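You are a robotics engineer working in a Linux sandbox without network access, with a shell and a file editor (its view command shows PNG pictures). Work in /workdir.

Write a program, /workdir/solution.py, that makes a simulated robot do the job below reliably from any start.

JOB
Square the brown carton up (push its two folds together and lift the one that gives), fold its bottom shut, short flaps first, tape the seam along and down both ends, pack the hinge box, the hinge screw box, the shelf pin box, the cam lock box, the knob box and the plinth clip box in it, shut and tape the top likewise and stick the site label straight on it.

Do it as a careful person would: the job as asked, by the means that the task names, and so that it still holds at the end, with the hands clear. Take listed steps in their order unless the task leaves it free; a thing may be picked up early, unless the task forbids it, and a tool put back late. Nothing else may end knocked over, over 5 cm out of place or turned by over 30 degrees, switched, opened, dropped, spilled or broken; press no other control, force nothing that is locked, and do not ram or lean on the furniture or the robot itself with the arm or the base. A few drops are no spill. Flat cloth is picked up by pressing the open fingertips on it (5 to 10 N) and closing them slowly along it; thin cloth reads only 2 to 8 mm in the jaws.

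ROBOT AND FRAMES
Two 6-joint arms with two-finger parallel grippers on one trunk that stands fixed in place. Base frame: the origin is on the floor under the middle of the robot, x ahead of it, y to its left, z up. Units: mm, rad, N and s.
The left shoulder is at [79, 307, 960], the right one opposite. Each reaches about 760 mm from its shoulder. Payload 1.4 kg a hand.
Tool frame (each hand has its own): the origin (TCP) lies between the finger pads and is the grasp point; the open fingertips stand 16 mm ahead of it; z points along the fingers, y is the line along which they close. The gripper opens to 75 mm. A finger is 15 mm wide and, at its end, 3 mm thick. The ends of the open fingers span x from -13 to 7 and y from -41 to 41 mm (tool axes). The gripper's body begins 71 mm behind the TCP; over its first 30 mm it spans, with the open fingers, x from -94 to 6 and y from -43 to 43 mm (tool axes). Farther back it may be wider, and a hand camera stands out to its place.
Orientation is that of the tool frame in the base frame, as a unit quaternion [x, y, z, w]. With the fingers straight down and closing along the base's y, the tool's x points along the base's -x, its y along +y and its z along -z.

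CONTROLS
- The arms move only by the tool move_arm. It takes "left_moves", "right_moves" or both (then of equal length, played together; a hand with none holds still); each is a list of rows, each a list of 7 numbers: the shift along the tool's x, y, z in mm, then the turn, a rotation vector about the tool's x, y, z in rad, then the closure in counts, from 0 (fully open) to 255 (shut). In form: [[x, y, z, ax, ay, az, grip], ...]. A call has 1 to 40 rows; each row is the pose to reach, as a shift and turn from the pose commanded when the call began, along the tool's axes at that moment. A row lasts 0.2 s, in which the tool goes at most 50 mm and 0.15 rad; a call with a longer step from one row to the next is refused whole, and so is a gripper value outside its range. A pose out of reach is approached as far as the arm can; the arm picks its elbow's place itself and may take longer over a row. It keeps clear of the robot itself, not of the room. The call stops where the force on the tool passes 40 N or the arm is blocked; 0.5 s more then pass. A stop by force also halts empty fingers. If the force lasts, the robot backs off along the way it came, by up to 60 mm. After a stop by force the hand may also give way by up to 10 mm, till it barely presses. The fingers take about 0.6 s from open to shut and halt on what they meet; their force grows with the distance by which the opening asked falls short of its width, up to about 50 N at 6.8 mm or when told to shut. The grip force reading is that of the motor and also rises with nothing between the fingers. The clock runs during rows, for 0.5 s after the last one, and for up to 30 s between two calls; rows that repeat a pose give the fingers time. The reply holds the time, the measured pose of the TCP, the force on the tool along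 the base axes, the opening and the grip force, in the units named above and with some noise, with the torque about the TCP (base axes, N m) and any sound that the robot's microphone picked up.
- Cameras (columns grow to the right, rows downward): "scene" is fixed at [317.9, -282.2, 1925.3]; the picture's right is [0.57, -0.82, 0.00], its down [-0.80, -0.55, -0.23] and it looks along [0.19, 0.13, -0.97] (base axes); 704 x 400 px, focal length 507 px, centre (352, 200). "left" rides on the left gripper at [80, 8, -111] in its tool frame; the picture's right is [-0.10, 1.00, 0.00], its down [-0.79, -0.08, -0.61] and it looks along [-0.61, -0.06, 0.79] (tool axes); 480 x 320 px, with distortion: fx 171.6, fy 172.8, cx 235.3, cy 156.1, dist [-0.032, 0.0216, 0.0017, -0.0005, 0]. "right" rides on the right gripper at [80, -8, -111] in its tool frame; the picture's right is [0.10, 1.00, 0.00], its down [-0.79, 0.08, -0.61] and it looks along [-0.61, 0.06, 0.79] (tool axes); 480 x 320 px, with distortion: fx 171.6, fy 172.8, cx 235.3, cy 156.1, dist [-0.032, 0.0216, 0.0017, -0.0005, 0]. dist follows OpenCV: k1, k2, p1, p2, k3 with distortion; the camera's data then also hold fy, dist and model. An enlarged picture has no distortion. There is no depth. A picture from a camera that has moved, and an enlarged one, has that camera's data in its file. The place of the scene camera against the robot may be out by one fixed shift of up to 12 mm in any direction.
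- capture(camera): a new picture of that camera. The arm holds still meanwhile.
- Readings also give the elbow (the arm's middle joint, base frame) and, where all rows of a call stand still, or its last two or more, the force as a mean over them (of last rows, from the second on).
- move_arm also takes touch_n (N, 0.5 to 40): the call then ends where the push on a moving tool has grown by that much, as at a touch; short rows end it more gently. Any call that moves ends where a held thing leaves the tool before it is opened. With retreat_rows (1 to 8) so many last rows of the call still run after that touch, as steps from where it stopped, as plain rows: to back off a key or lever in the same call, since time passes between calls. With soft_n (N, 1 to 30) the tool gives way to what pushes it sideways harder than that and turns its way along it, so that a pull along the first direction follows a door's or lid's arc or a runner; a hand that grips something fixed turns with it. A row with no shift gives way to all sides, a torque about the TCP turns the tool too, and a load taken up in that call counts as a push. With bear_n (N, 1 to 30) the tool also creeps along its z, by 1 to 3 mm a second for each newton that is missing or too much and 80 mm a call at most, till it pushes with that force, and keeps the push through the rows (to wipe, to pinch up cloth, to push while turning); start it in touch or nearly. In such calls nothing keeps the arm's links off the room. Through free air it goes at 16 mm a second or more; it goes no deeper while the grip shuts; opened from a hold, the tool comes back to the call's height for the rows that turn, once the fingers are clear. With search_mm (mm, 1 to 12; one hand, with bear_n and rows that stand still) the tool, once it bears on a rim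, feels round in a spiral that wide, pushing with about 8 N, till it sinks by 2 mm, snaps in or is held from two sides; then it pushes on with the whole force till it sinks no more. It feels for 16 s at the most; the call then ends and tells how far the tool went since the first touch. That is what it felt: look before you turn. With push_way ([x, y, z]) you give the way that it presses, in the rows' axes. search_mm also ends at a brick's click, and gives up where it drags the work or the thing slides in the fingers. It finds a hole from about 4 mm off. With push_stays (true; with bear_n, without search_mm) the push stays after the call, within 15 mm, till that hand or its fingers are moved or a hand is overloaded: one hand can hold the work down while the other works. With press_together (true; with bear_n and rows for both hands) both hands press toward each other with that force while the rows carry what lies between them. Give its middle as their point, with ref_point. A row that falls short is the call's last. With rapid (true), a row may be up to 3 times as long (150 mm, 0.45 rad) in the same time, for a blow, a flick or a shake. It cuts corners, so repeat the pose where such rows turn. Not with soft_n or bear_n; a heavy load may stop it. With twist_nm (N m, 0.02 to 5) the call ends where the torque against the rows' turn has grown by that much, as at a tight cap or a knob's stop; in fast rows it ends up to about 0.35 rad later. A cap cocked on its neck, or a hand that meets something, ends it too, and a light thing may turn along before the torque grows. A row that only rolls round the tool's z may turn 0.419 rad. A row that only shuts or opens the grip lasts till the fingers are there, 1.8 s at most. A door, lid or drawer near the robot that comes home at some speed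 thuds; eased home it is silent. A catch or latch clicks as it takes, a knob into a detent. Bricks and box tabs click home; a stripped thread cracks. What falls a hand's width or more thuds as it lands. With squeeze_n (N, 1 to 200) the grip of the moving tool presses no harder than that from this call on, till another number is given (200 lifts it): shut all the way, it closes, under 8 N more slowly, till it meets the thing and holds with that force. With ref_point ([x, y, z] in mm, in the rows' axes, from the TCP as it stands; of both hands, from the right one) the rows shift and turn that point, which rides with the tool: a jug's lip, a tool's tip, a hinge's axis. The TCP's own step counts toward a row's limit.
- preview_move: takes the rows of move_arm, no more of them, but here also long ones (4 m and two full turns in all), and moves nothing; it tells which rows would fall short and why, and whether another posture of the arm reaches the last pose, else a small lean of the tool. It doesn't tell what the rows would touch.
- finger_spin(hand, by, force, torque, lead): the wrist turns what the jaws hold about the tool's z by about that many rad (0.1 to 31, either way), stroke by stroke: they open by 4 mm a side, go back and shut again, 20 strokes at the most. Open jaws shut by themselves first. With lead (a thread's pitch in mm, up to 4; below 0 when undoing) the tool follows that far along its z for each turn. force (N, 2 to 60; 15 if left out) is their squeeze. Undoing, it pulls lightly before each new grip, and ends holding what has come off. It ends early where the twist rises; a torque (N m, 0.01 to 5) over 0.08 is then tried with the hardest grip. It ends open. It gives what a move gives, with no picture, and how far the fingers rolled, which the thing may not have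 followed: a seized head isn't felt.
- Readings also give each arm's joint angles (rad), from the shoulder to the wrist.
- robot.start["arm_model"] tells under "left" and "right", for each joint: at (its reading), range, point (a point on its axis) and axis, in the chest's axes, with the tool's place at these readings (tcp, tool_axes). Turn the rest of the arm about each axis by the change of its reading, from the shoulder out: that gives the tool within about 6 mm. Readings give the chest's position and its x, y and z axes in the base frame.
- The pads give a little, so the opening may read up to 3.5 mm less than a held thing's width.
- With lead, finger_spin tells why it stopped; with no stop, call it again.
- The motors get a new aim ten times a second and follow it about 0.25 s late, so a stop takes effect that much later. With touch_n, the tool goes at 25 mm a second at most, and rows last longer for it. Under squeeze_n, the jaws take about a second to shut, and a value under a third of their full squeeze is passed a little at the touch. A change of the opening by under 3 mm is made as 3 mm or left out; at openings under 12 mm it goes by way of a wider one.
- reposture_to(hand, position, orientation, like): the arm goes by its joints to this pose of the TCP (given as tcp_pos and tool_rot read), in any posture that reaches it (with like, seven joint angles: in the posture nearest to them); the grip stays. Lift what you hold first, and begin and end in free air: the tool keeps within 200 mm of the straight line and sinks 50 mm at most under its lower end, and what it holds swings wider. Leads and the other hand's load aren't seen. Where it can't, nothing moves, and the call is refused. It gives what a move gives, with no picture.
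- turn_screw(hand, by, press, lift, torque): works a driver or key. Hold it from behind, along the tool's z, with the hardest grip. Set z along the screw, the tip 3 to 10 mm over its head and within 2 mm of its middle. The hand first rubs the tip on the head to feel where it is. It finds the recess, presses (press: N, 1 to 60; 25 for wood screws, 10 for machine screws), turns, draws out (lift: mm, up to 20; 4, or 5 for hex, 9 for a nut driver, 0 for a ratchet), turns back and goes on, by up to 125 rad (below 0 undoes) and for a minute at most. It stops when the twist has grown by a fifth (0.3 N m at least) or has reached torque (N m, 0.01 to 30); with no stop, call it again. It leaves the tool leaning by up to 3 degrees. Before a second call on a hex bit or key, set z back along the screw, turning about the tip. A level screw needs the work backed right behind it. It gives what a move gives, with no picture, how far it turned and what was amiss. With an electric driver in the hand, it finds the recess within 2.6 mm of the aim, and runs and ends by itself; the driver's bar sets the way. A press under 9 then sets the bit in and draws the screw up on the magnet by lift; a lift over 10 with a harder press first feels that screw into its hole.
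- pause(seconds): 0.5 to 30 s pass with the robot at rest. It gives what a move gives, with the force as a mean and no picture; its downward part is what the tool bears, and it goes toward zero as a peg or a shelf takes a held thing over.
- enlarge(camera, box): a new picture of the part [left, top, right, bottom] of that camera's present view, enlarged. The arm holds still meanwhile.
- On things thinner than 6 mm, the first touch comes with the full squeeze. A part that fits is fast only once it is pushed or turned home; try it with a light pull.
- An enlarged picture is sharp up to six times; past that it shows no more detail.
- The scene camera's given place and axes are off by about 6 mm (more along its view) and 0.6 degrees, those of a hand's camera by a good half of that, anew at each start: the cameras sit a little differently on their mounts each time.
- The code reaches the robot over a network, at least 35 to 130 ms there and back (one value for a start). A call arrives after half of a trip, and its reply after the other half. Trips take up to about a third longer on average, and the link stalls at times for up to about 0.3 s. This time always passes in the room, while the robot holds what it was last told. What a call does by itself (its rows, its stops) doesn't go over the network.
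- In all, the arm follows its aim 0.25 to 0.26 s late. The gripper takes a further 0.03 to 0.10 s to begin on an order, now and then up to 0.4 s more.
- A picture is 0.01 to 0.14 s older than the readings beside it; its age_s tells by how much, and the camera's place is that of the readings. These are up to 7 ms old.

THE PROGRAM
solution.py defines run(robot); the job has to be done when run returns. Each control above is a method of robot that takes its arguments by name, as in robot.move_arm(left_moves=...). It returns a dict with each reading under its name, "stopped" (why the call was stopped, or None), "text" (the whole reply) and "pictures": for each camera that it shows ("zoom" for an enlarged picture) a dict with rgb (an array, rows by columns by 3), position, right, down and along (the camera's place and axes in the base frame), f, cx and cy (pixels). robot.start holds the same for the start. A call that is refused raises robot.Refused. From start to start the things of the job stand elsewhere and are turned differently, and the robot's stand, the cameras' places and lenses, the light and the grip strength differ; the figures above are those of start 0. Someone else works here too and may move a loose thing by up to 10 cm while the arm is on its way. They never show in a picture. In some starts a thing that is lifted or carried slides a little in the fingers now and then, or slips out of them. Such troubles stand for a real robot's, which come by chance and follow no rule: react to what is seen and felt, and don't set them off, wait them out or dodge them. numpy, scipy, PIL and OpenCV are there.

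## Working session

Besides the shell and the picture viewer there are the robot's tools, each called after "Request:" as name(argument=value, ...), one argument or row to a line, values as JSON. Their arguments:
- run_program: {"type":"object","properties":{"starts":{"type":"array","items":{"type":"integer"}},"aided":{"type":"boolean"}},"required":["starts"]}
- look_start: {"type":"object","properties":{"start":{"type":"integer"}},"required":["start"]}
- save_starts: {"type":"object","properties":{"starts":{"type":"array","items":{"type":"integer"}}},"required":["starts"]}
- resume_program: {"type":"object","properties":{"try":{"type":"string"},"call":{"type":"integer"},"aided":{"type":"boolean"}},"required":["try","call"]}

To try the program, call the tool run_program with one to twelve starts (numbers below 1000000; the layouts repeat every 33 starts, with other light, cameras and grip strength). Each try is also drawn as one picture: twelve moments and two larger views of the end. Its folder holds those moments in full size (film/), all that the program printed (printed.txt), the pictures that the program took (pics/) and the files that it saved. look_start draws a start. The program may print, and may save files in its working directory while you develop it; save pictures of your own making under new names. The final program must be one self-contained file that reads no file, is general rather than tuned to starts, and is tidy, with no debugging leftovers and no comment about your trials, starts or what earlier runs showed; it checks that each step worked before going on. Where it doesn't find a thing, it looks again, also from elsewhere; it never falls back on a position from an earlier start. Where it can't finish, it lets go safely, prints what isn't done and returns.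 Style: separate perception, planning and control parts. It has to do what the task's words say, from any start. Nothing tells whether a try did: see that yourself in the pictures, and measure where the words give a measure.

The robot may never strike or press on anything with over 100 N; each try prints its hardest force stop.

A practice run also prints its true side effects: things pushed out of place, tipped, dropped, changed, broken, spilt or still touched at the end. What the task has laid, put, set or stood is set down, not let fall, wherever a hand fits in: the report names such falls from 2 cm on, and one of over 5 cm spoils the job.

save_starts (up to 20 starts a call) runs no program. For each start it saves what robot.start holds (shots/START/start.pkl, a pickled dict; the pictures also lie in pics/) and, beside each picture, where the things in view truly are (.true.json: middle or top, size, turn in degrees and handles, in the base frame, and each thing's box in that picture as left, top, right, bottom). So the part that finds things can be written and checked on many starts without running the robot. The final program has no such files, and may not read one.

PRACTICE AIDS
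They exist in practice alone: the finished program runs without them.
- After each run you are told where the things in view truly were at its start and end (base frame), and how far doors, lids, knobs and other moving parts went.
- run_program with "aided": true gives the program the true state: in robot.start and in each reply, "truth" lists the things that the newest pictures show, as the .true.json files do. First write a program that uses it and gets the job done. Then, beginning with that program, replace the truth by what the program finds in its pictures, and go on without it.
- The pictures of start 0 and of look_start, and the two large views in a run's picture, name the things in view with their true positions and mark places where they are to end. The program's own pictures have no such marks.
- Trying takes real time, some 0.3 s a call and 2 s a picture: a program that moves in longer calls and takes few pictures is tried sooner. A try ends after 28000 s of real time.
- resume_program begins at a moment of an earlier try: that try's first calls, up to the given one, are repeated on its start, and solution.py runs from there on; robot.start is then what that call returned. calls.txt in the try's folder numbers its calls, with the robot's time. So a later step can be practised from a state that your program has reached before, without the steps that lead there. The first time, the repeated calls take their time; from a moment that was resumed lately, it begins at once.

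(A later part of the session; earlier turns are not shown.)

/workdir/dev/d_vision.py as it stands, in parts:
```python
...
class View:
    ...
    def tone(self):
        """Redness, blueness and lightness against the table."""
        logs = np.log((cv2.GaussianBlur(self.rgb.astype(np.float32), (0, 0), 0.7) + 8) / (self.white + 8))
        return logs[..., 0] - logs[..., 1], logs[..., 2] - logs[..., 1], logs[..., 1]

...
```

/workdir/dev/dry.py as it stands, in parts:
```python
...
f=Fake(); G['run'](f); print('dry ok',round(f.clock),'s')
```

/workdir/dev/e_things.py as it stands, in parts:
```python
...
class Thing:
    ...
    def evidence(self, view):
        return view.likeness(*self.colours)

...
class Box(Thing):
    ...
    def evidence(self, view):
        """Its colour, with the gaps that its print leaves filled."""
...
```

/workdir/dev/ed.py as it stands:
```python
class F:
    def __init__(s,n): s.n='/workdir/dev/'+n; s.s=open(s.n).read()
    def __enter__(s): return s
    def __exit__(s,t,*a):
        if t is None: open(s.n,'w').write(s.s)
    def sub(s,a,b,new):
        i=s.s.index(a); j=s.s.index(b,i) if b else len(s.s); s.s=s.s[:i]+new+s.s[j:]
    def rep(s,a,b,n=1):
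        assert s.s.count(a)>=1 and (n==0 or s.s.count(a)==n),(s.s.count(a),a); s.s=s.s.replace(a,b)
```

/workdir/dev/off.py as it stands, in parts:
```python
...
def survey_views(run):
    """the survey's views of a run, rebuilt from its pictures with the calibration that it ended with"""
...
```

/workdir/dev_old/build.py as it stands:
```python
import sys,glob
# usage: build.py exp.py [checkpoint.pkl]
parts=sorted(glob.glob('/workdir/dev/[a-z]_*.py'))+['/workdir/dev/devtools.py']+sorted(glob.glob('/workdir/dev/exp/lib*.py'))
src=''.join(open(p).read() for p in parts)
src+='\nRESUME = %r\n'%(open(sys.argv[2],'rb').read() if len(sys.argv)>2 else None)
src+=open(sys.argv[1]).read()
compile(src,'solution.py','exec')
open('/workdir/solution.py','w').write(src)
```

```bash
cd /workdir/dev; ls -la; wc -l [a-z]_*.py; cat /tmp/t8.py
```

```text
total 312
drwxr-xr-x  3 agent agent  4096 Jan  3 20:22 .
drwxr-xr-x 14 agent agent  4096 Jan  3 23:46 ..
-rw-r--r--  1 agent agent  4231 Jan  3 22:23 a_geometry.py
-rw-r--r--  1 agent agent  7249 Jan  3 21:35 b_arm.py
-rw-r--r--  1 agent agent   505 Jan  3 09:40 build.py
-rw-r--r--  1 agent agent  7272 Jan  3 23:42 c_space.py
-rw-r--r--  1 agent agent 11538 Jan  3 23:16 d_vision.py
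-rw-r--r--  1 agent agent  6676 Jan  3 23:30 devtools.py
-rw-r--r--  1 agent agent  3012 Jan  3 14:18 dry.py
-rw-r--r--  1 agent agent 22328 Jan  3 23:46 e_things.py
-rw-r--r--  1 agent agent   413 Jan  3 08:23 ed.py
drwxr-xr-x  2 agent agent  4096 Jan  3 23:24 exp
-rw-r--r--  1 agent agent  5539 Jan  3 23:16 f_calibration.py
-rw-r--r--  1 agent agent 25111 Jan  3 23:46 g_moves.py
-rw-r--r--  1 agent agent 16887 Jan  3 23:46 h_planner.py
-rwxr-xr-x  1 agent agent   194 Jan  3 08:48 l.sh
-rwxr-xr-x  1 agent agent   320 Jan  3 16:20 l2.sh
-rw-r--r--  1 agent agent  1546 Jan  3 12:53 lay_check.py
-rw-r--r--  1 agent agent 16285 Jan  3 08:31 layouts.pkl
-rwxr-xr-x  1 agent agent   175 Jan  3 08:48 m.sh
-rw-r--r--  1 agent agent  9922 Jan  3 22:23 m_rig.py
-rw-r--r--  1 agent agent  2214 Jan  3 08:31 mklay.py
-rw-r--r--  1 agent agent 12187 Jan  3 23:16 n_lookout.py
-rw-r--r--  1 agent agent  3109 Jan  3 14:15 off.py
-rw-r--r--  1 agent agent   898 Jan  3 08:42 p1.py
-rw-r--r--  1 agent agent  1439 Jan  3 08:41 p2.py
-rw-r--r--  1 agent agent   531 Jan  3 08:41 p3.py
-rw-r--r--  1 agent agent 31460 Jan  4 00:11 p_skills.py
-rw-r--r--  1 agent agent  1236 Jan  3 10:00 q1.py
-rw-r--r--  1 agent agent  1178 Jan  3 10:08 q2.py
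-rw-r--r--  1 agent agent  1623 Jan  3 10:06 q3.py
-rw-r--r--  1 agent agent  1549 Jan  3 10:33 q4.py
-rw-r--r--  1 agent agent   632 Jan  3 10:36 q5.py
-rw-r--r--  1 agent agent  3405 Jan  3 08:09 s1.py
-rwxr-xr-x  1 agent agent   212 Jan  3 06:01 show.sh
-rw-r--r--  1 agent agent  1128 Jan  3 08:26 t.py
-rw-r--r--  1 agent agent  1198 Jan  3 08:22 t2.py
-rw-r--r--  1 agent agent  1934 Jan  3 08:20 t3.py
-rw-r--r--  1 agent agent  1398 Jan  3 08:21 t4.py
-rw-r--r--  1 agent agent   827 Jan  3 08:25 t5.py
-rw-r--r--  1 agent agent  4294 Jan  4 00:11 z_job.py
   140 a_geometry.py
   143 b_arm.py
   163 c_space.py
   222 d_vision.py
   468 e_things.py
    94 f_calibration.py
   618 g_moves.py
   314 h_planner.py
   206 m_rig.py
   210 n_lookout.py
   612 p_skills.py
    90 z_job.py
  3280 total
exec(open('/workdir/dev/off.py').read())
import resource
job,V=survey_views('/workdir/runs/098_start47'); print(resource.getrusage(0).ru_maxrss/1e3)
job.world=job.eyes.world=World(); t=time.time()
import io,contextlib
with contextlib.redirect_stdout(io.StringIO()): job.eyes.make_out(V)
print(resource.getrusage(0).ru_maxrss/1e3,time.time()-t)
```

```bash
cd /workdir/dev; cat f_calibration.py; grep -n "single_out" -A40 e_things.py | head -90
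```

```text
# ======================================================================================
# Perception: bringing the cameras and the arms into agreement
# ======================================================================================

class Calibration:
    """Finds the errors of both arms and the scene camera that make all views show the things alike.

    The unknowns, each in units of its expected spread, are the arms' errors, the scene camera's
    drift, the table's height, the things' places, and a little play of its own for every view.
    """

    def __init__(self, arms, views, things, earlier=None):
        self.arms, self.views, self.things = arms, views, things
        self.first_places = [thing.place for thing in things]
        spreads = {side: Arm.ERROR_SPREAD for side in SIDES}
        spreads.update(scene=np.repeat((0.7 * DEG, 9.0), 3), height=vec(8.0))
        spreads.update({thing: vec(40, 40, 0.1) for thing in things})
        spreads.update({view: np.repeat((0.1 * DEG, 0.8), 3) / (1 if view.camera in SIDES else 30) for view in views})
        ends = np.cumsum([len(spread) for spread in spreads.values()])
        self.slots = {key: slice(end - len(spread), end) for (key, spread), end in zip(spreads.items(), ends)}
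        self.spread = np.concatenate(list(spreads.values()))
        self.values = np.zeros(len(self.spread))
        for key in (*SIDES, "scene", "height") if earlier else ():
            self.values[self.slots[key]] = earlier.values[earlier.slots[key]]
        self.evidence = {(view, thing): np.float16(thing.evidence(view)) for view in views for thing in things}
        self.twists, self.drift, self.height = {}, Pose(), TABLE_HEIGHT

    def solve(self, rough_reaches):
        """Returns, for each hand, the number of its views that agree well with the result."""
        self.apply()
        for half in rough_reaches:
            self.improve([self.rough_marks(view, thing, half) for view, thing in self.evidence], 6.0)
        for reach in (12, 7, 4, 3):
            pairs = [self.fine_marks(view, thing, reach) for view, thing in self.evidence]
            self.improve(pairs, max(1.0, reach / 4))
        close = collections.Counter()
        for pair in pairs:
            close[pair[0]] += np.sum(np.abs(self.equations(*pair)[1]) < 1.5)
        return {side: sum(view.camera == side and count > 60 for view, count in close.items()) for side in SIDES}

    def apply(self):
        self.height = TABLE_HEIGHT + self.values[self.slots["height"]][0]
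        for side in SIDES:
            self.arms[side].set_errors(self.values[self.slots[side]])
        for thing, place in zip(self.things, self.first_places):
            x, y, yaw = self.values[self.slots[thing]]
            thing.place = Pose.flat(place.p[0] + x, place.p[1] + y, self.height, place.yaw + yaw)
        for view in self.views:
            if view.camera in SIDES:
                pose, self.twists[view] = self.arms[view.camera].camera(view.read, view.told)
            else:
                pose = displaced(view.told, self.values[self.slots["scene"]])
                self.drift = pose @ view.told.inv()
                self.twists[view] = frame_twists(Pose(pose.p))
            view.pose = pose @ displaced(Pose(), self.values[self.slots[view]])

    def rough_marks(self, view, thing, half):
        """Where a search finds the middle of a thing, as two marks; none if it isn't plain to see."""
        middle, count = np.vstack(thing.solids()).mean(0), 0
        found = thing.place
        if view.sees(thing.place @ middle):
            score, found = search_shape([(view, self.evidence[view, thing])], thing.solids(), thing.place.p,
                                        (half, half), [thing.place.yaw], thing.grid)[0]
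            count = 2 * (score > 0.4)
        normals = np.eye(2)[:count] * view.mm_per_pixel(thing.place @ middle)
        return view, thing, np.tile(middle, (count, 1)), normals, np.tile(view.project(found @ middle), (count, 1))

    def fine_marks(self, view, thing, reach):
        solids = thing.solids()
        marks = Marks(view, self.evidence[view, thing], [thing.place @ solid for solid in solids], reach, thing.spacing)
        strong = marks.strong
        return view, thing, marks.points(np.vstack(solids))[strong], marks.normals[strong], marks.found[strong]

    def equations(self, view, thing, own_points, normals, found):
        """How the marks' misses change with each unknown, and the misses."""
        points = thing.place @ own_points
        local = view.pose.inv() @ points
        flat = normals * view.f / local[:, 2:]
        ways = np.column_stack([flat, -np.sum(flat * local[:, :2], 1) / local[:, 2]]) @ view.pose.R.T
        wrenches = np.hstack([np.cross(points, ways), ways])
        slopes = np.zeros((len(points), len(self.values)))
        slopes[:, self.slots[view.camera]] = -wrenches @ self.twists[view].T
        slopes[:, self.slots[view]] = -wrenches @ frame_twists(view.pose).T
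        slopes[:, self.slots[thing]] = wrenches @ frame_twists(Pose(thing.place.p))[[3, 4, 2]].T
        slopes[:, self.slots["height"]] = ways[:, 2:]
        return slopes * self.spread, np.sum((view.project(points) - found) * normals, 1)

    def improve(self, pairs, tolerance):
        slopes, misses = zip(*(self.equations(*pair) for pair in pairs))
        step, _ = robust_step(np.vstack(slopes), np.concatenate(misses), self.values / self.spread, tolerance)
        self.values = self.values + step * self.spread
        self.apply()
126:    def single_out(self, views, centre, half, yaws):
127-        """Of the patches of its colour, take the one that has its outline; False if none has."""
128-        unvisited, fits = [(view, np.minimum(evidence, 0.9)) for view, evidence in self.sights(views)], []
129-        while len(fits) < 5 and all(fit.agreement < 0.7 for fit in fits):
130-            _, self.place = search_shape(unvisited, self.solids(), centre, half, yaws, 1.5 * self.grid)[0]
131-            for view, evidence in unvisited:
132-                fill_hull(evidence, view.project(self.corners()), 0.3)
133-            middle = self.corners().mean(0)
134-            nearest = sorted(views, key=lambda view: (not view.sees(middle), view.mm_per_pixel(middle)))
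135-            fits.append(self.locate(nearest[:5], self.place.p, (25, 25), yaws))
136-        best = max(fits, key=lambda fit: fit.agreement * (fit.spread[:2].max() < self.vaguest))
137-        self.adopt(best.values, centre[2])
138-        self.last = [f'{fit.agreement:.2f}' for fit in fits]  # dev
139-        return best.agreement > self.enough
140-
141-    def ends(self):
142-        """Its place, and the same turned end for end."""
143-        return self.place, self.place @ Pose.flat(0, 0, 0, math.pi)
144-
145-    def load(self, place):
146-        """The box as the load of a hand in whose tool frame it has this place."""
147-        middle, half = EZ * self.height / 2, vec(self.length, self.width, 0) / 2 - 14
148-        centres = middle + half * list(itertools.product((-1, 0, 1), (-1, 1), [0]))
149-        return Load(placed(place, balls_at(centres, self.height / 2 + 3)), self.WEIGHT, place @ middle)
150-
151-    def missing_from(self, view):
152-        """True if its place is open to view and it isn't there."""
153-        pixels = view.project(plane_grid(self.place.moved(EZ * self.height), (self.length / 2.5, self.width / 2.5), 4))
154-        seen = sample(view.hidden, pixels, 1.0) < 0.5
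155-        return seen.mean() > 0.3 and sample(self.evidence(view), pixels)[seen].mean() < self.faintest
156-
157-
158-class DarkBox(Box):
159-    """The black box. Shadows can be as dark, but their edges are soft."""
160-
161-    lookalikes, faintest = (), 0.25
162-
163-    def evidence(self, view):
164-        """Darkness against the table round it, unclipped so that sharp edges stand out, with its print filled in."""
165-        red, blue, light = view.tone
166-        grey = ramp(np.hypot(red, blue), 0.25, 0.12)
```

```bash
cd /workdir/dev; cat n_lookout.py; sed -n 1,110p d_vision.py
```

```text
# ======================================================================================
# Control: looking
# ======================================================================================

class Lookout:
    """Takes the pictures and keeps the world up to date with them."""

    ASIDE = {"left": (75, -15, 115, 65, 0, 0), "right": (-100, -15, 115, 65, 0, 0)}
    SURVEY_POSTURES = {
        "left": ((-5, 10, 100, 10, -45, 105), (-60, 0, 145, 15, 50, 100), (-10, -10, 90, 75, 0, 15),
                 (-30, 10, 70, 80, -20, -15), (-35, -10, 100, 55, -20, -55), (-50, 10, 105, 15, 5, -100),
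                 (-15, 10, 130, -15, -50, -95), (20, 0, 120, 80, -50, -105)),
        "right": ((-70, 10, 115, 55, 60, 95), (-25, -10, 145, 65, 65, 85), (-5, 10, 135, -30, 70, 100),
                  (55, -10, 130, 20, -15, 65), (15, 10, 100, 45, 0, -10), (75, -5, 145, 75, -65, -55),
                  (55, 10, 90, 70, -20, -105), (-5, -5, 125, -15, 60, -85))}
    ANY_YAW, SLIGHT_YAW = np.arange(0, 180, 15) * DEG, np.arange(-48, 49, 8) * DEG

    def __init__(self, rig, world):
        self.rig, self.world, self.drift, self.whites = rig, world, Pose(), {}
        self.wide = {camera: View(picture, camera) for camera, picture in rig.robot.start["pictures"].items()}
        self.seats = {side: hand.read.inv() @ self.wide[side].told for side, hand in rig.hands.items()}

    def whole(self, camera):
        """The camera's whole view as it is placed now, without a new picture."""
        wide = self.wide[camera]
        wide.pose = self.rig.hands[camera].at @ self.seats[camera] if camera in SIDES else self.drift @ wide.told
        return wide

    def view(self, camera, points=None):
        """A new picture of the part of a camera's view that holds these points."""
        wide, hand = self.whole(camera), self.rig.hands.get(camera)
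        box = (0, 0, *wide.size) if points is None else wide.box_round(points)
        reply = self.rig.robot.enlarge(camera=camera, box=[int(value) for value in box])
        view = View(reply["pictures"]["zoom"], camera, hand and hand.read)
        view.pose = hand.arm.camera(hand.read, view.told)[0] if hand else self.drift @ view.told
        view.white = self.whites.get(camera, view.white)
        for each in self.rig.hands.values():
            parts = arm_parts(each.arm, each.arm.joints(each.read) + each.arm.offsets, each.at, each.gap)
            if each is hand:
                view.hide(parts[:3], 2)
            else:
                view.hide(parts, 6)
                view.hide([placed(each.at, each.load.balls)], 2)
        return view

    def region(self, centre, half, height):
        return cuboid((-half[0], -half[1], 0), (*half, height)) + centre

    def step_aside(self, hand):
        self.rig.travel(hand, Step(hand.arm.chain(vec(*self.ASIDE[hand.side]) * DEG)[1]), self.world.blocks())

    def clear_away(self, hands):
        """Take these hands aside as far as they have a free way; one may have to wait for the other."""
        waiting = list(hands)
        for hand in waiting * 2:
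            if hand in waiting:
                with contextlib.suppress(Barred):
                    self.step_aside(hand)
                    waiting.remove(hand)

    def shows(self, camera, point):
        wide = self.whole(camera)
        return (wide.pose.inv() @ point)[2] > 60 and np.all(np.abs(wide.project(point) / wide.size - 0.5) < 0.5)

    def views_of(self, thing, corners, reach):
        """New pictures round a thing's corners from each camera that has them in view and doesn't carry it."""
        points = cuboid(corners.min(0) - (reach, reach, 0), corners.max(0) + (reach, reach, 0))
        carriers = [side for side, hand in self.rig.hands.items() if hand.thing and hand.thing.name == thing.name]
        views = [self.view(camera, points) for camera in self.wide
                 if camera not in carriers and self.shows(camera, points.mean(0))]
        on_table = thing.loose and thing is not self.world.carton
        return [self.screened(view, points.mean(0)) for view in views] if on_table else views

    def screened(self, view, point):
        """The view, with those of the carton's panels marked that stand before a point."""
        for screen in self.world.carton.screens(view.pose.p, point):
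            fill_hull(view.hidden, view.project(screen))
        return view

    def find(self, thing):
        """Locate a thing anew: where it was, then farther round, then with the hands looking from elsewhere.

        If it may also be in other states, the one that matches best is taken. A surprise needs a better match.
        """
        for stage, needed in enumerate(((0.6, 0.72), (thing.enough, 0.72), (thing.enough, 0.6), (thing.enough,) * 2)):
            states = [state.supposed() for state in (thing, *thing.other_states)]
            corners = np.vstack([state.corners() for state in states])
            if stage > 1:
                self.look_from_elsewhere(corners.mean(0), 110 + 90 * stage)
            reach, turns = (thing.strays, thing.turns) if stage else (25, vec(0, -6, 6) * DEG)
            views = self.views_of(thing, corners, reach + 5)
            fits = {state: fit for state in states
                    if views and (fit := state.locate(views, state.place.p, (reach, reach), state.place.yaw + turns))}
            best = max(fits, key=lambda state: fits[state].agreement + 0.03 * (state is states[0]), default=None)
            surprise = best is not states[0] or thing.place.gap(best.place)[0] > 30
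            if best and fits[best].agreement > needed[int(surprise)] and fits[best].spread[:2].max() < thing.vaguest:
                vars(thing).update(vars(best), other_states=())
                return
        raise Trouble(f"the {thing.name} is not to be seen")

    def look_from_elsewhere(self, point, distance):
        """Let the idle hands watch a point; those that can't get out of the other cameras' way."""
        idle = [hand for hand in self.rig.hands.values() if not hand.busy]
        self.clear_away([hand for hand in idle if not self.watch(hand, point, distance=distance)])

    def glimpse(self, thing):
        """Take as the rough place of a thing whose outline can't be made out that of its colour."""
        rough = thing.supposed()
        if not rough.spot(self.views_of(thing, thing.corners(), 145), thing.place.p, (140, 140), self.ANY_YAW):
            raise Trouble(f"the {thing.name} is not to be seen")
        thing.place = rough.place

    def long_flap_stands(self):
        carton = self.world.carton
        views = self.views_of(carton, np.vstack([carton.corners(), carton.top() @ (EZ * 55)]), 10)
        log('   sprung', *(carton.looks_sprung(flap, views) for flap in (Carton.NEAR, Carton.FAR)))  # dev
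        return any(carton.looks_sprung(flap, views) > 0.55 for flap in (Carton.NEAR, Carton.FAR))

    def gun_in_hand(self, place):
        """The gun's place in the right hand's tool frame as that hand's camera sees it, searched from this one."""
        view = self.view("right")
        view.pose, view.hidden = self.seats["right"], np.zeros_like(view.hidden)
        return Gun.in_hand(view, place)

    def watch(self, hand, point, taken=np.zeros((0, 4)), **given):
        """Take a hand to where its camera sees a point, clear of the room taken; False if it gets to none."""
        glance, blocks = Glance(Pose(point), side=hand.side, camera=self.seats[hand.side], **given), self.world.blocks()
        taken = np.vstack([taken, self.rig.hands[other(hand.side)].balls()]) + (0, 0, 0, 35)
        glance = glance.suited({hand.side: hand.arm}, Obstacles(blocks, taken))
        if glance.ease > 0.2:
            with contextlib.suppress(Barred):
                self.rig.travel(hand, Step(glance.outline()[0].pose), blocks)
                return True
        return False

    def give_way(self, hand, point, taken):
        """Take an idle hand out of the room that the other arm needs, if possible to where it sees a point."""
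        if Obstacles(self.world.STAND[1:2], taken).gaps(hand.balls()).min() < 35 and not self.watch(hand, point, taken):
            self.step_aside(hand)

    def boxes_moved(self):
        """Look from above whether the loose boxes are still where they were, and find those that are not."""
        boxes = self.world.loose_boxes()
        view = boxes and self.view("scene", np.vstack([box.corners() + shift for box in boxes for shift in (-20, 20)]))
        missing = {box: box.place for box in boxes if box.missing_from(self.screened(view, box.place.p))}
        for box in missing:
            self.find(box)
        return any(box.place.gap(place)[0] > 8 for box, place in missing.items())

    def searches(self):
        """For each thing, the middle and half size of the part of the table to search, and its yaws."""
        world, z = self.world, self.world.height
        searches = {box: (vec(480, 140, z), (290, 300), self.ANY_YAW) for box in world.boxes}
        searches[world.carton] = (vec(460, -280, z), (200, 220), self.SLIGHT_YAW)
        searches[world.gun] = (vec(500, -610, z), (220, 200), self.SLIGHT_YAW)
        searches[world.label] = (vec(620, 60, z), (180, 220), self.SLIGHT_YAW)
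        searches[world.card] = (vec(700, -220, z), (250, 250), self.SLIGHT_YAW / 2)
        return searches

    def survey(self):
        """Look at the table from above and from both hands, calibrate, and locate everything."""
        rig, world = self.rig, self.world
        for hand in (rig.right, rig.left):
            self.step_aside(hand)
        self.whites["scene"] = table_colour([self.view("scene")], world.height)
        overviews = [self.view("scene", self.region((x, y, world.height), half, 60))
                     for x, y, half in ((480, 140, (270, 270)), (480, -400, (280, 370)), (740, -220, (260, 400)))]
        close = {side: self.tour(hand) for side, hand in rig.hands.items()}
        self.make_out(overviews + close["left"] + close["right"])
        for hand in rig.hands.values():
            hand.aim = hand.arm.real(hand.told)
        world.surveyed = True

    def tour(self, hand):
        """Pictures of the table from a hand in a round of postures."""
        views = []
        for posture in self.SURVEY_POSTURES[hand.side]:
            self.rig.travel(hand, Step(hand.arm.chain(vec(*posture) * DEG)[1]), self.world.blocks())
            self.rig.note(self.rig.robot.pause(seconds=0.5))
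            views.append(self.view(hand.side))
        self.step_aside(hand)
        self.whites[hand.side] = table_colour(views, self.world.height)
        for view in views:
            view.white = self.whites[hand.side]
        return views

    def make_out(self, views):
        """Calibrate on the plainest things, calibrate again on more of them, and make sure of the rest."""
        world, calibration = self.world, None
        arms = {side: hand.arm for side, hand in self.rig.hands.items()}
        *bright_boxes, dark_box = sorted(world.boxes, key=lambda box: isinstance(box, DarkBox))
        for large, reaches in ([world.carton], (75, 20)), ([world.carton, world.gun, world.label], (25,)):
            seen = [thing for thing in large + bright_boxes if thing.spot(views, *self.searches()[thing])]
            for thing in large:
                if thing not in seen:
                    raise Trouble(f"the {thing.name} is nowhere to be seen")
            calibration = Calibration(arms, views, seen, calibration)
            agreeing = calibration.solve(reaches)
            self.drift, world.height = calibration.drift, calibration.height
        if min(agreeing.values()) < 5:
            raise Trouble("the cameras do not agree on what lies on the table")
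        dark_box.lookalikes = [world.label.place @ cuboid(*Label.FEEDER)]
        for box in world.boxes:
            if not box.single_out(views, *self.searches()[box]):
                raise Trouble(f"the {box.name} is nowhere to be seen")
        world.card.spot(views, *self.searches()[world.card])
        world.edge = table_edge(views, world.height, world.things())
        world.leftmost = max(thing.corners()[:, 1].max() for thing in world.things())


# ======================================================================================
# Perception: pictures, colours and the fitting of shapes to them
# ======================================================================================

class View:
    """A picture with its camera; white is the colour that the table has in it."""

    def __init__(self, picture, camera="scene", read=None):
        self.camera, self.read = camera, read
        self.rgb = np.ascontiguousarray(picture["rgb"], np.uint8)
        axes = np.column_stack([picture["right"], picture["down"], picture["along"]])
        self.pose = self.told = Pose(picture["position"], Rotation.from_matrix(axes).as_matrix())
        self.f = vec(picture["f"], picture.get("fy", picture["f"]))
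        self.centre = vec(picture["cx"], picture["cy"]) - 0.5
        self.size = vec(self.rgb.shape[1], self.rgb.shape[0])
        self.white = vec(150, 150, 150)
        self.hidden = np.zeros(self.rgb.shape[:2], np.float32)

    def project(self, points):
        local = self.pose.inv() @ points
        return self.centre + self.f * local[..., :2] / np.maximum(local[..., 2:], 10.0)

    def mm_per_pixel(self, points):
        return np.maximum((points - self.pose.p) @ self.pose.R[:, 2], 10.0) / self.f[0]

    def sees(self, point):
        return (self.pose.inv() @ point)[2] > 60 and sample(self.hidden, [[self.project(point)]], 1.0)[0, 0] < 0.5

    def rays(self, pixels):
        flat = (np.asarray(pixels, float) - self.centre) / self.f
        return np.concatenate([flat, np.ones(flat.shape[:-1] + (1,))], -1) @ self.pose.R.T

    def at_height(self, pixels, z):
        rays = self.rays(pixels)
        return self.pose.p + rays * (z - self.pose.p[2]) / rays[..., 2:]

    def box_round(self, points):
        """The part of the picture, in its own proportions, that holds these points."""
        pixels = self.project(np.asarray(points, float))
        low, high = np.clip(pixels.min(0), 0, self.size), np.clip(pixels.max(0), 0, self.size)
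        half = self.size / 2 * float(np.clip(((high - low) / self.size).max(), 1 / 6, 1))
        middle = np.clip((low + high) / 2, half, self.size - half)
        return np.concatenate([middle - half, middle + half]).round()

    def hide(self, parts, margin):
        """Mark as not seen what the hull of each group of balls covers."""
        for balls in parts:
            ahead = balls[(self.pose.inv() @ balls[:, :3])[:, 2] > balls[:, 3]]
            rims = [Pose.aimed(ball[:3], ball[:3] - self.pose.p, self.pose.R[:, 0]) @ ring(ball[3] + margin)
                    for ball in ahead]
            if rims:
                fill_hull(self.hidden, self.project(np.vstack(rims)))

    def tone(self):
        """Redness, blueness and lightness against the table."""
        logs = np.log((cv2.GaussianBlur(self.rgb.astype(np.float32), (0, 0), 0.7) + 8) / (self.white + 8))
        return logs[..., 0] - logs[..., 1], logs[..., 2] - logs[..., 1], logs[..., 1]

    def likeness(self, *colours):
        """From 0 to 1: how much each pixel looks like one of these colours."""
        red, blue, light = self.tone
        found = []
        for colour in colours:
            grey = ramp(np.hypot(red, blue), 0.2, 0.1)
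            if colour == "black":
                found.append(grey * ramp(light, -0.5, -0.9))
            elif colour == "white":
                found.append(grey * ramp(light, 0.0, 0.25))
            else:
                against = (red + 1j * blue) / complex(*COLOURS[colour])
                found.append(ramp(against.real, 0.25, 0.75) * ramp(against.real, 1.9, 1.5)
                             * ramp(np.abs(np.angle(against)), 0.4, 0.2))
        return np.max(found, 0).astype(np.float32)


COLOURS = {"brown": (0.19, -0.26), "blue": (-0.2, 0.34), "red": (0.69, -0.06), "yellow": (0.165, -0.83),
           "green": (-0.245, -0.235), "orange": (0.54, -0.44), "amber": (0.385, -0.67), "scarlet": (0.94, -0.08)}


def ramp(values, none, full):
    return np.clip((values - none) / (full - none), 0, 1)


def fill_hull(image, pixels, value=1.0):
    corners = np.clip(np.round(pixels * 8), -1e5, 1e5).astype(np.int32)
    cv2.fillConvexPoly(image, cv2.convexHull(corners), value, shift=3)


def sample(image, pixels, outside=0.0):
    """The image's values at a table of pixel places."""
    image, pixels = np.asarray(image, np.float32), np.asarray(pixels, np.float32)
    return cv2.remap(image, pixels[..., 0], pixels[..., 1], cv2.INTER_LINEAR, borderValue=outside)


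def plane_grid(frame, half, step):
    """Points of a frame's xy plane: rows follow y and columns x."""
    x, y = np.meshgrid(*(np.arange(-round(h / step), round(h / step) + 1) * step for h in half))
    return frame @ np.stack([x, y, np.zeros_like(x)], -1)


def layers(solids):
    """Convex solids cut into a few level layers: the height of each, and the outlines in it."""
    clouds = [np.vstack([(solid[:, None] * share + solid * (1 - share)).reshape(-1, 3) for share in (0, 0.2, 0.4)])
              for solid in solids]
    low, high = np.vstack(solids)[:, 2].min() - 0.1, np.vstack(solids)[:, 2].max() + 0.1
    bounds = np.linspace(low, high, 1 + int(np.clip((high - low) / 12, 1, 6)))
    for bottom, top in zip(bounds, bounds[1:]):
```

```bash
cd /tmp; OMP_NUM_THREADS=1 python3 /tmp/t8.py; cat > /tmp/t9.py <<'E'
exec(open('/workdir/dev/off.py').read())
job,V=survey_views('/workdir/runs/098_start47')
print([v.rgb.shape for v in V][:5], V[0].tone[0].dtype, V[0].white.dtype, V[5].white.dtype)
E
OMP_NUM_THREADS=1 python3 /tmp/t9.py; cat /workdir/dev/z_job.py; cat /workdir/dev/build.py
```

```text
112.388
367.268 9.399974584579468
[(400, 704, 3), (400, 704, 3), (400, 704, 3), (320, 480, 3), (320, 480, 3)] float64 float64 float64


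# ======================================================================================
# The job
# ======================================================================================

class Job:
    """Does the steps in their order, each until it has worked."""

    def __init__(self, robot):
        self.rig, self.world = Rig(robot), World()
        self.eyes = Lookout(self.rig, self.world)
        self.planner = Planner({side: hand.arm for side, hand in self.rig.hands.items()}, self.world)
        self.equip()  # dev
    def equip(self):  # dev
        self.squarer, self.turner, self.taper = Squarer(self), Turner(self), Taper(self)
        self.folder, self.packer, self.labeller = Folder(self), Packer(self), Labeller(self)

    def persist(self, step, look_again=None, attempts=4):
        """Do a step; after a trouble let go, look again and have another go."""
        hands = [hand for hand in self.rig.hands.values() if not hand.busy]
        for left in reversed(range(attempts)):
            try:
                return step()
            except Trouble as trouble:
                log('TROUBLE', self.rig.robot.n, trouble); peek()  # dev
                Skill(self).recover(hands)
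                if not left or any(hand.thing and not hand.holds(hand.thing) for hand in self.rig.hands.values()):
                    raise
                print(f"Trying again, since {trouble}.")
                if isinstance(trouble, Barred):
                    self.eyes.clear_away([hand for hand in hands if not hand.busy])
                if look_again:
                    look_again()

    def seal(self):
        if not self.world.carton.sealed:
            self.turner.straighten()
            self.folder.shut()
            self.taper.tape()

    def withdraw(self):
        self.eyes.clear_away(self.rig.hands.values())

    def steps(self):
        """For each step: what it is for, the step, how to look again after a trouble, and how often to try."""
        turner, folder, taper = self.turner, self.folder, self.taper
        carton, gun, label = (functools.partial(self.eyes.find, thing)
                              for thing in (self.world.carton, self.world.gun, self.world.label))

        def closing(end):
            steps = turner.straighten, folder.bend_short_flaps, folder.tuck_left_flap, folder.crease_far_flap
            return [*((f"fold the {end}", step, folder.look_again, 3) for step in steps),
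                    (f"tape the {end}", self.seal, folder.look_again, 4)]

        return [("find the things", self.eyes.survey, None, 2),
                ("square the carton up", self.squarer.square, self.squarer.look_again, 7),
                ("stand the carton up", turner.stand_up, carton, 4),
                ("lay the tape gun ready", taper.park_gun, gun, 4),
                *closing("bottom"),
                ("lay the tape gun ready", taper.retrieve_gun, gun, 4),
                *(("turn the carton over", step, carton, 4)
                  for step in (turner.lay_down, turner.stand_up, turner.straighten)),
                ("pack the boxes", self.packer.pack, None, 1),
                *closing("top"),
                ("stick the label on", self.labeller.stick, label, 3),
                ("smooth the label down", self.labeller.smooth, carton, 3),
                ("put the tape gun back", taper.return_gun, gun, 4),
                ("take the hands away", self.withdraw, None, 2)]

    def run(self):
        steps = self.steps()
        for done, (_, *step) in enumerate(steps):
            if not dev_step(self, done, step[0]): continue  # dev
            try:
                self.persist(*step)
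            except Exception as trouble:
                log('GAVE UP', self.rig.robot.n, trouble if isinstance(trouble, Trouble) else traceback.format_exc())  # dev
                with contextlib.suppress(Trouble):
                    Skill(self).recover(self.rig.hands.values())
                    self.withdraw()
                undone = dict.fromkeys(purpose for purpose, *_ in steps[done:])
                print(f"Stopped, since {trouble}. Not done: {', '.join(undone)}.")
                return
        print("The carton is packed, taped and labelled.")


def run(robot):
    return begin(robot).run()  # dev
    Job(robot).run()
import sys,glob
# usage: build.py exp.py [checkpoint.pkl]   |  build.py final
parts=sorted(glob.glob('/workdir/dev/[a-z]_*.py'))
src=''.join(open(p).read() for p in parts)
if sys.argv[1]=='final':
    src=''.join(l for l in src.splitlines(True) if not l.rstrip().endswith('# dev'))
else:
    src+=open('/workdir/dev/devtools.py').read()+'\nRESUME = %r\n'%([open(a,'rb').read() for a in sys.argv[2:]],)+open(sys.argv[1]).read()
compile(src,'solution.py','exec')
open('/workdir/solution.py','w').write(src)
```

```bash
cd /workdir/dev; python3 - <<'E'
exec(open('/workdir/dev/ed.py').read())
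with F('d_vision.py') as f:
    f.rep("(0, 0), 0.7) + 8) / (self.white + 8))","(0, 0), 0.7) + 8) / np.float32(self.white + 8))")
with F('f_calibration.py') as f:
    f.rep("        close = collections.Counter()\n","        self.evidence.clear()\n        close = collections.Counter()\n")
E
cd /tmp; OMP_NUM_THREADS=1 python3 /tmp/t8.py; cd /workdir/dev; python3 build.py exp/a.py; OMP_NUM_THREADS=1 python3 dry.py 3 | tail -8
```

```text
113.14
309.608 7.509723901748657
plan Stroke() 1.00
plan Stroke() 1.00 Steady(-112 8) 0.99
plan LabelGrasp(35) 1.00
plan LabelLaying(35) 0.97
plan Dab(80 90) 1.00
plan GunCarry(55 0) 1.00
The carton is packed, taped and labelled.
dry ok 773 s
```

```bash
cd /workdir; cp -r dev dev_bak6; cd dev; python3 build.py final; cd ..; wc -l solution.py; grep -nE "# dev|\blog\(|peek\(|truth|open\(|pickle" solution.py; awk 'length>120' solution.py | wc -l; python3 -m pyflakes solution.py 2>&1 | head; sed -n 1,40p solution.py
```

```text
3242 solution.py
505:        logs = np.log((cv2.GaussianBlur(self.rgb.astype(np.float32), (0, 0), 0.7) + 8) / np.float32(self.white + 8))
0
python3.13: No module named pyflakes
"""Squares up a flat carton, folds and tapes its bottom, packs six boxes, tapes the top and labels it.

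Perception fits the outlines of known shapes to the pictures and calibrates arms and cameras on them.
Planning suits each manoeuvre to the arms' reach and the room on the table, and finds free ways.
Control plays the manoeuvres, checks each by sight, feel or sound, and repeats what did not work.
"""

import collections
import contextlib
import copy
import functools
import itertools
import math
import re

import cv2
import numpy as np
from scipy import ndimage, spatial
from scipy.spatial.transform import Rotation

# ======================================================================================
# Geometry (mm, rad)
# ======================================================================================

EX, EY, EZ = np.eye(3)
SIDES = ("left", "right")
DEG = math.pi / 180
OPEN, SHUT = 75.0, 0.0
TIP, TIP_CORNER, NO_FORCE = np.array([(0, 0, 16), (7, 0, 16), (0, 0, 0)], float)


class Trouble(Exception):
    """A step that could not be done or did not work."""


class Barred(Trouble):
    """A hand has no free way to where it should go."""


def vec(*values):
```

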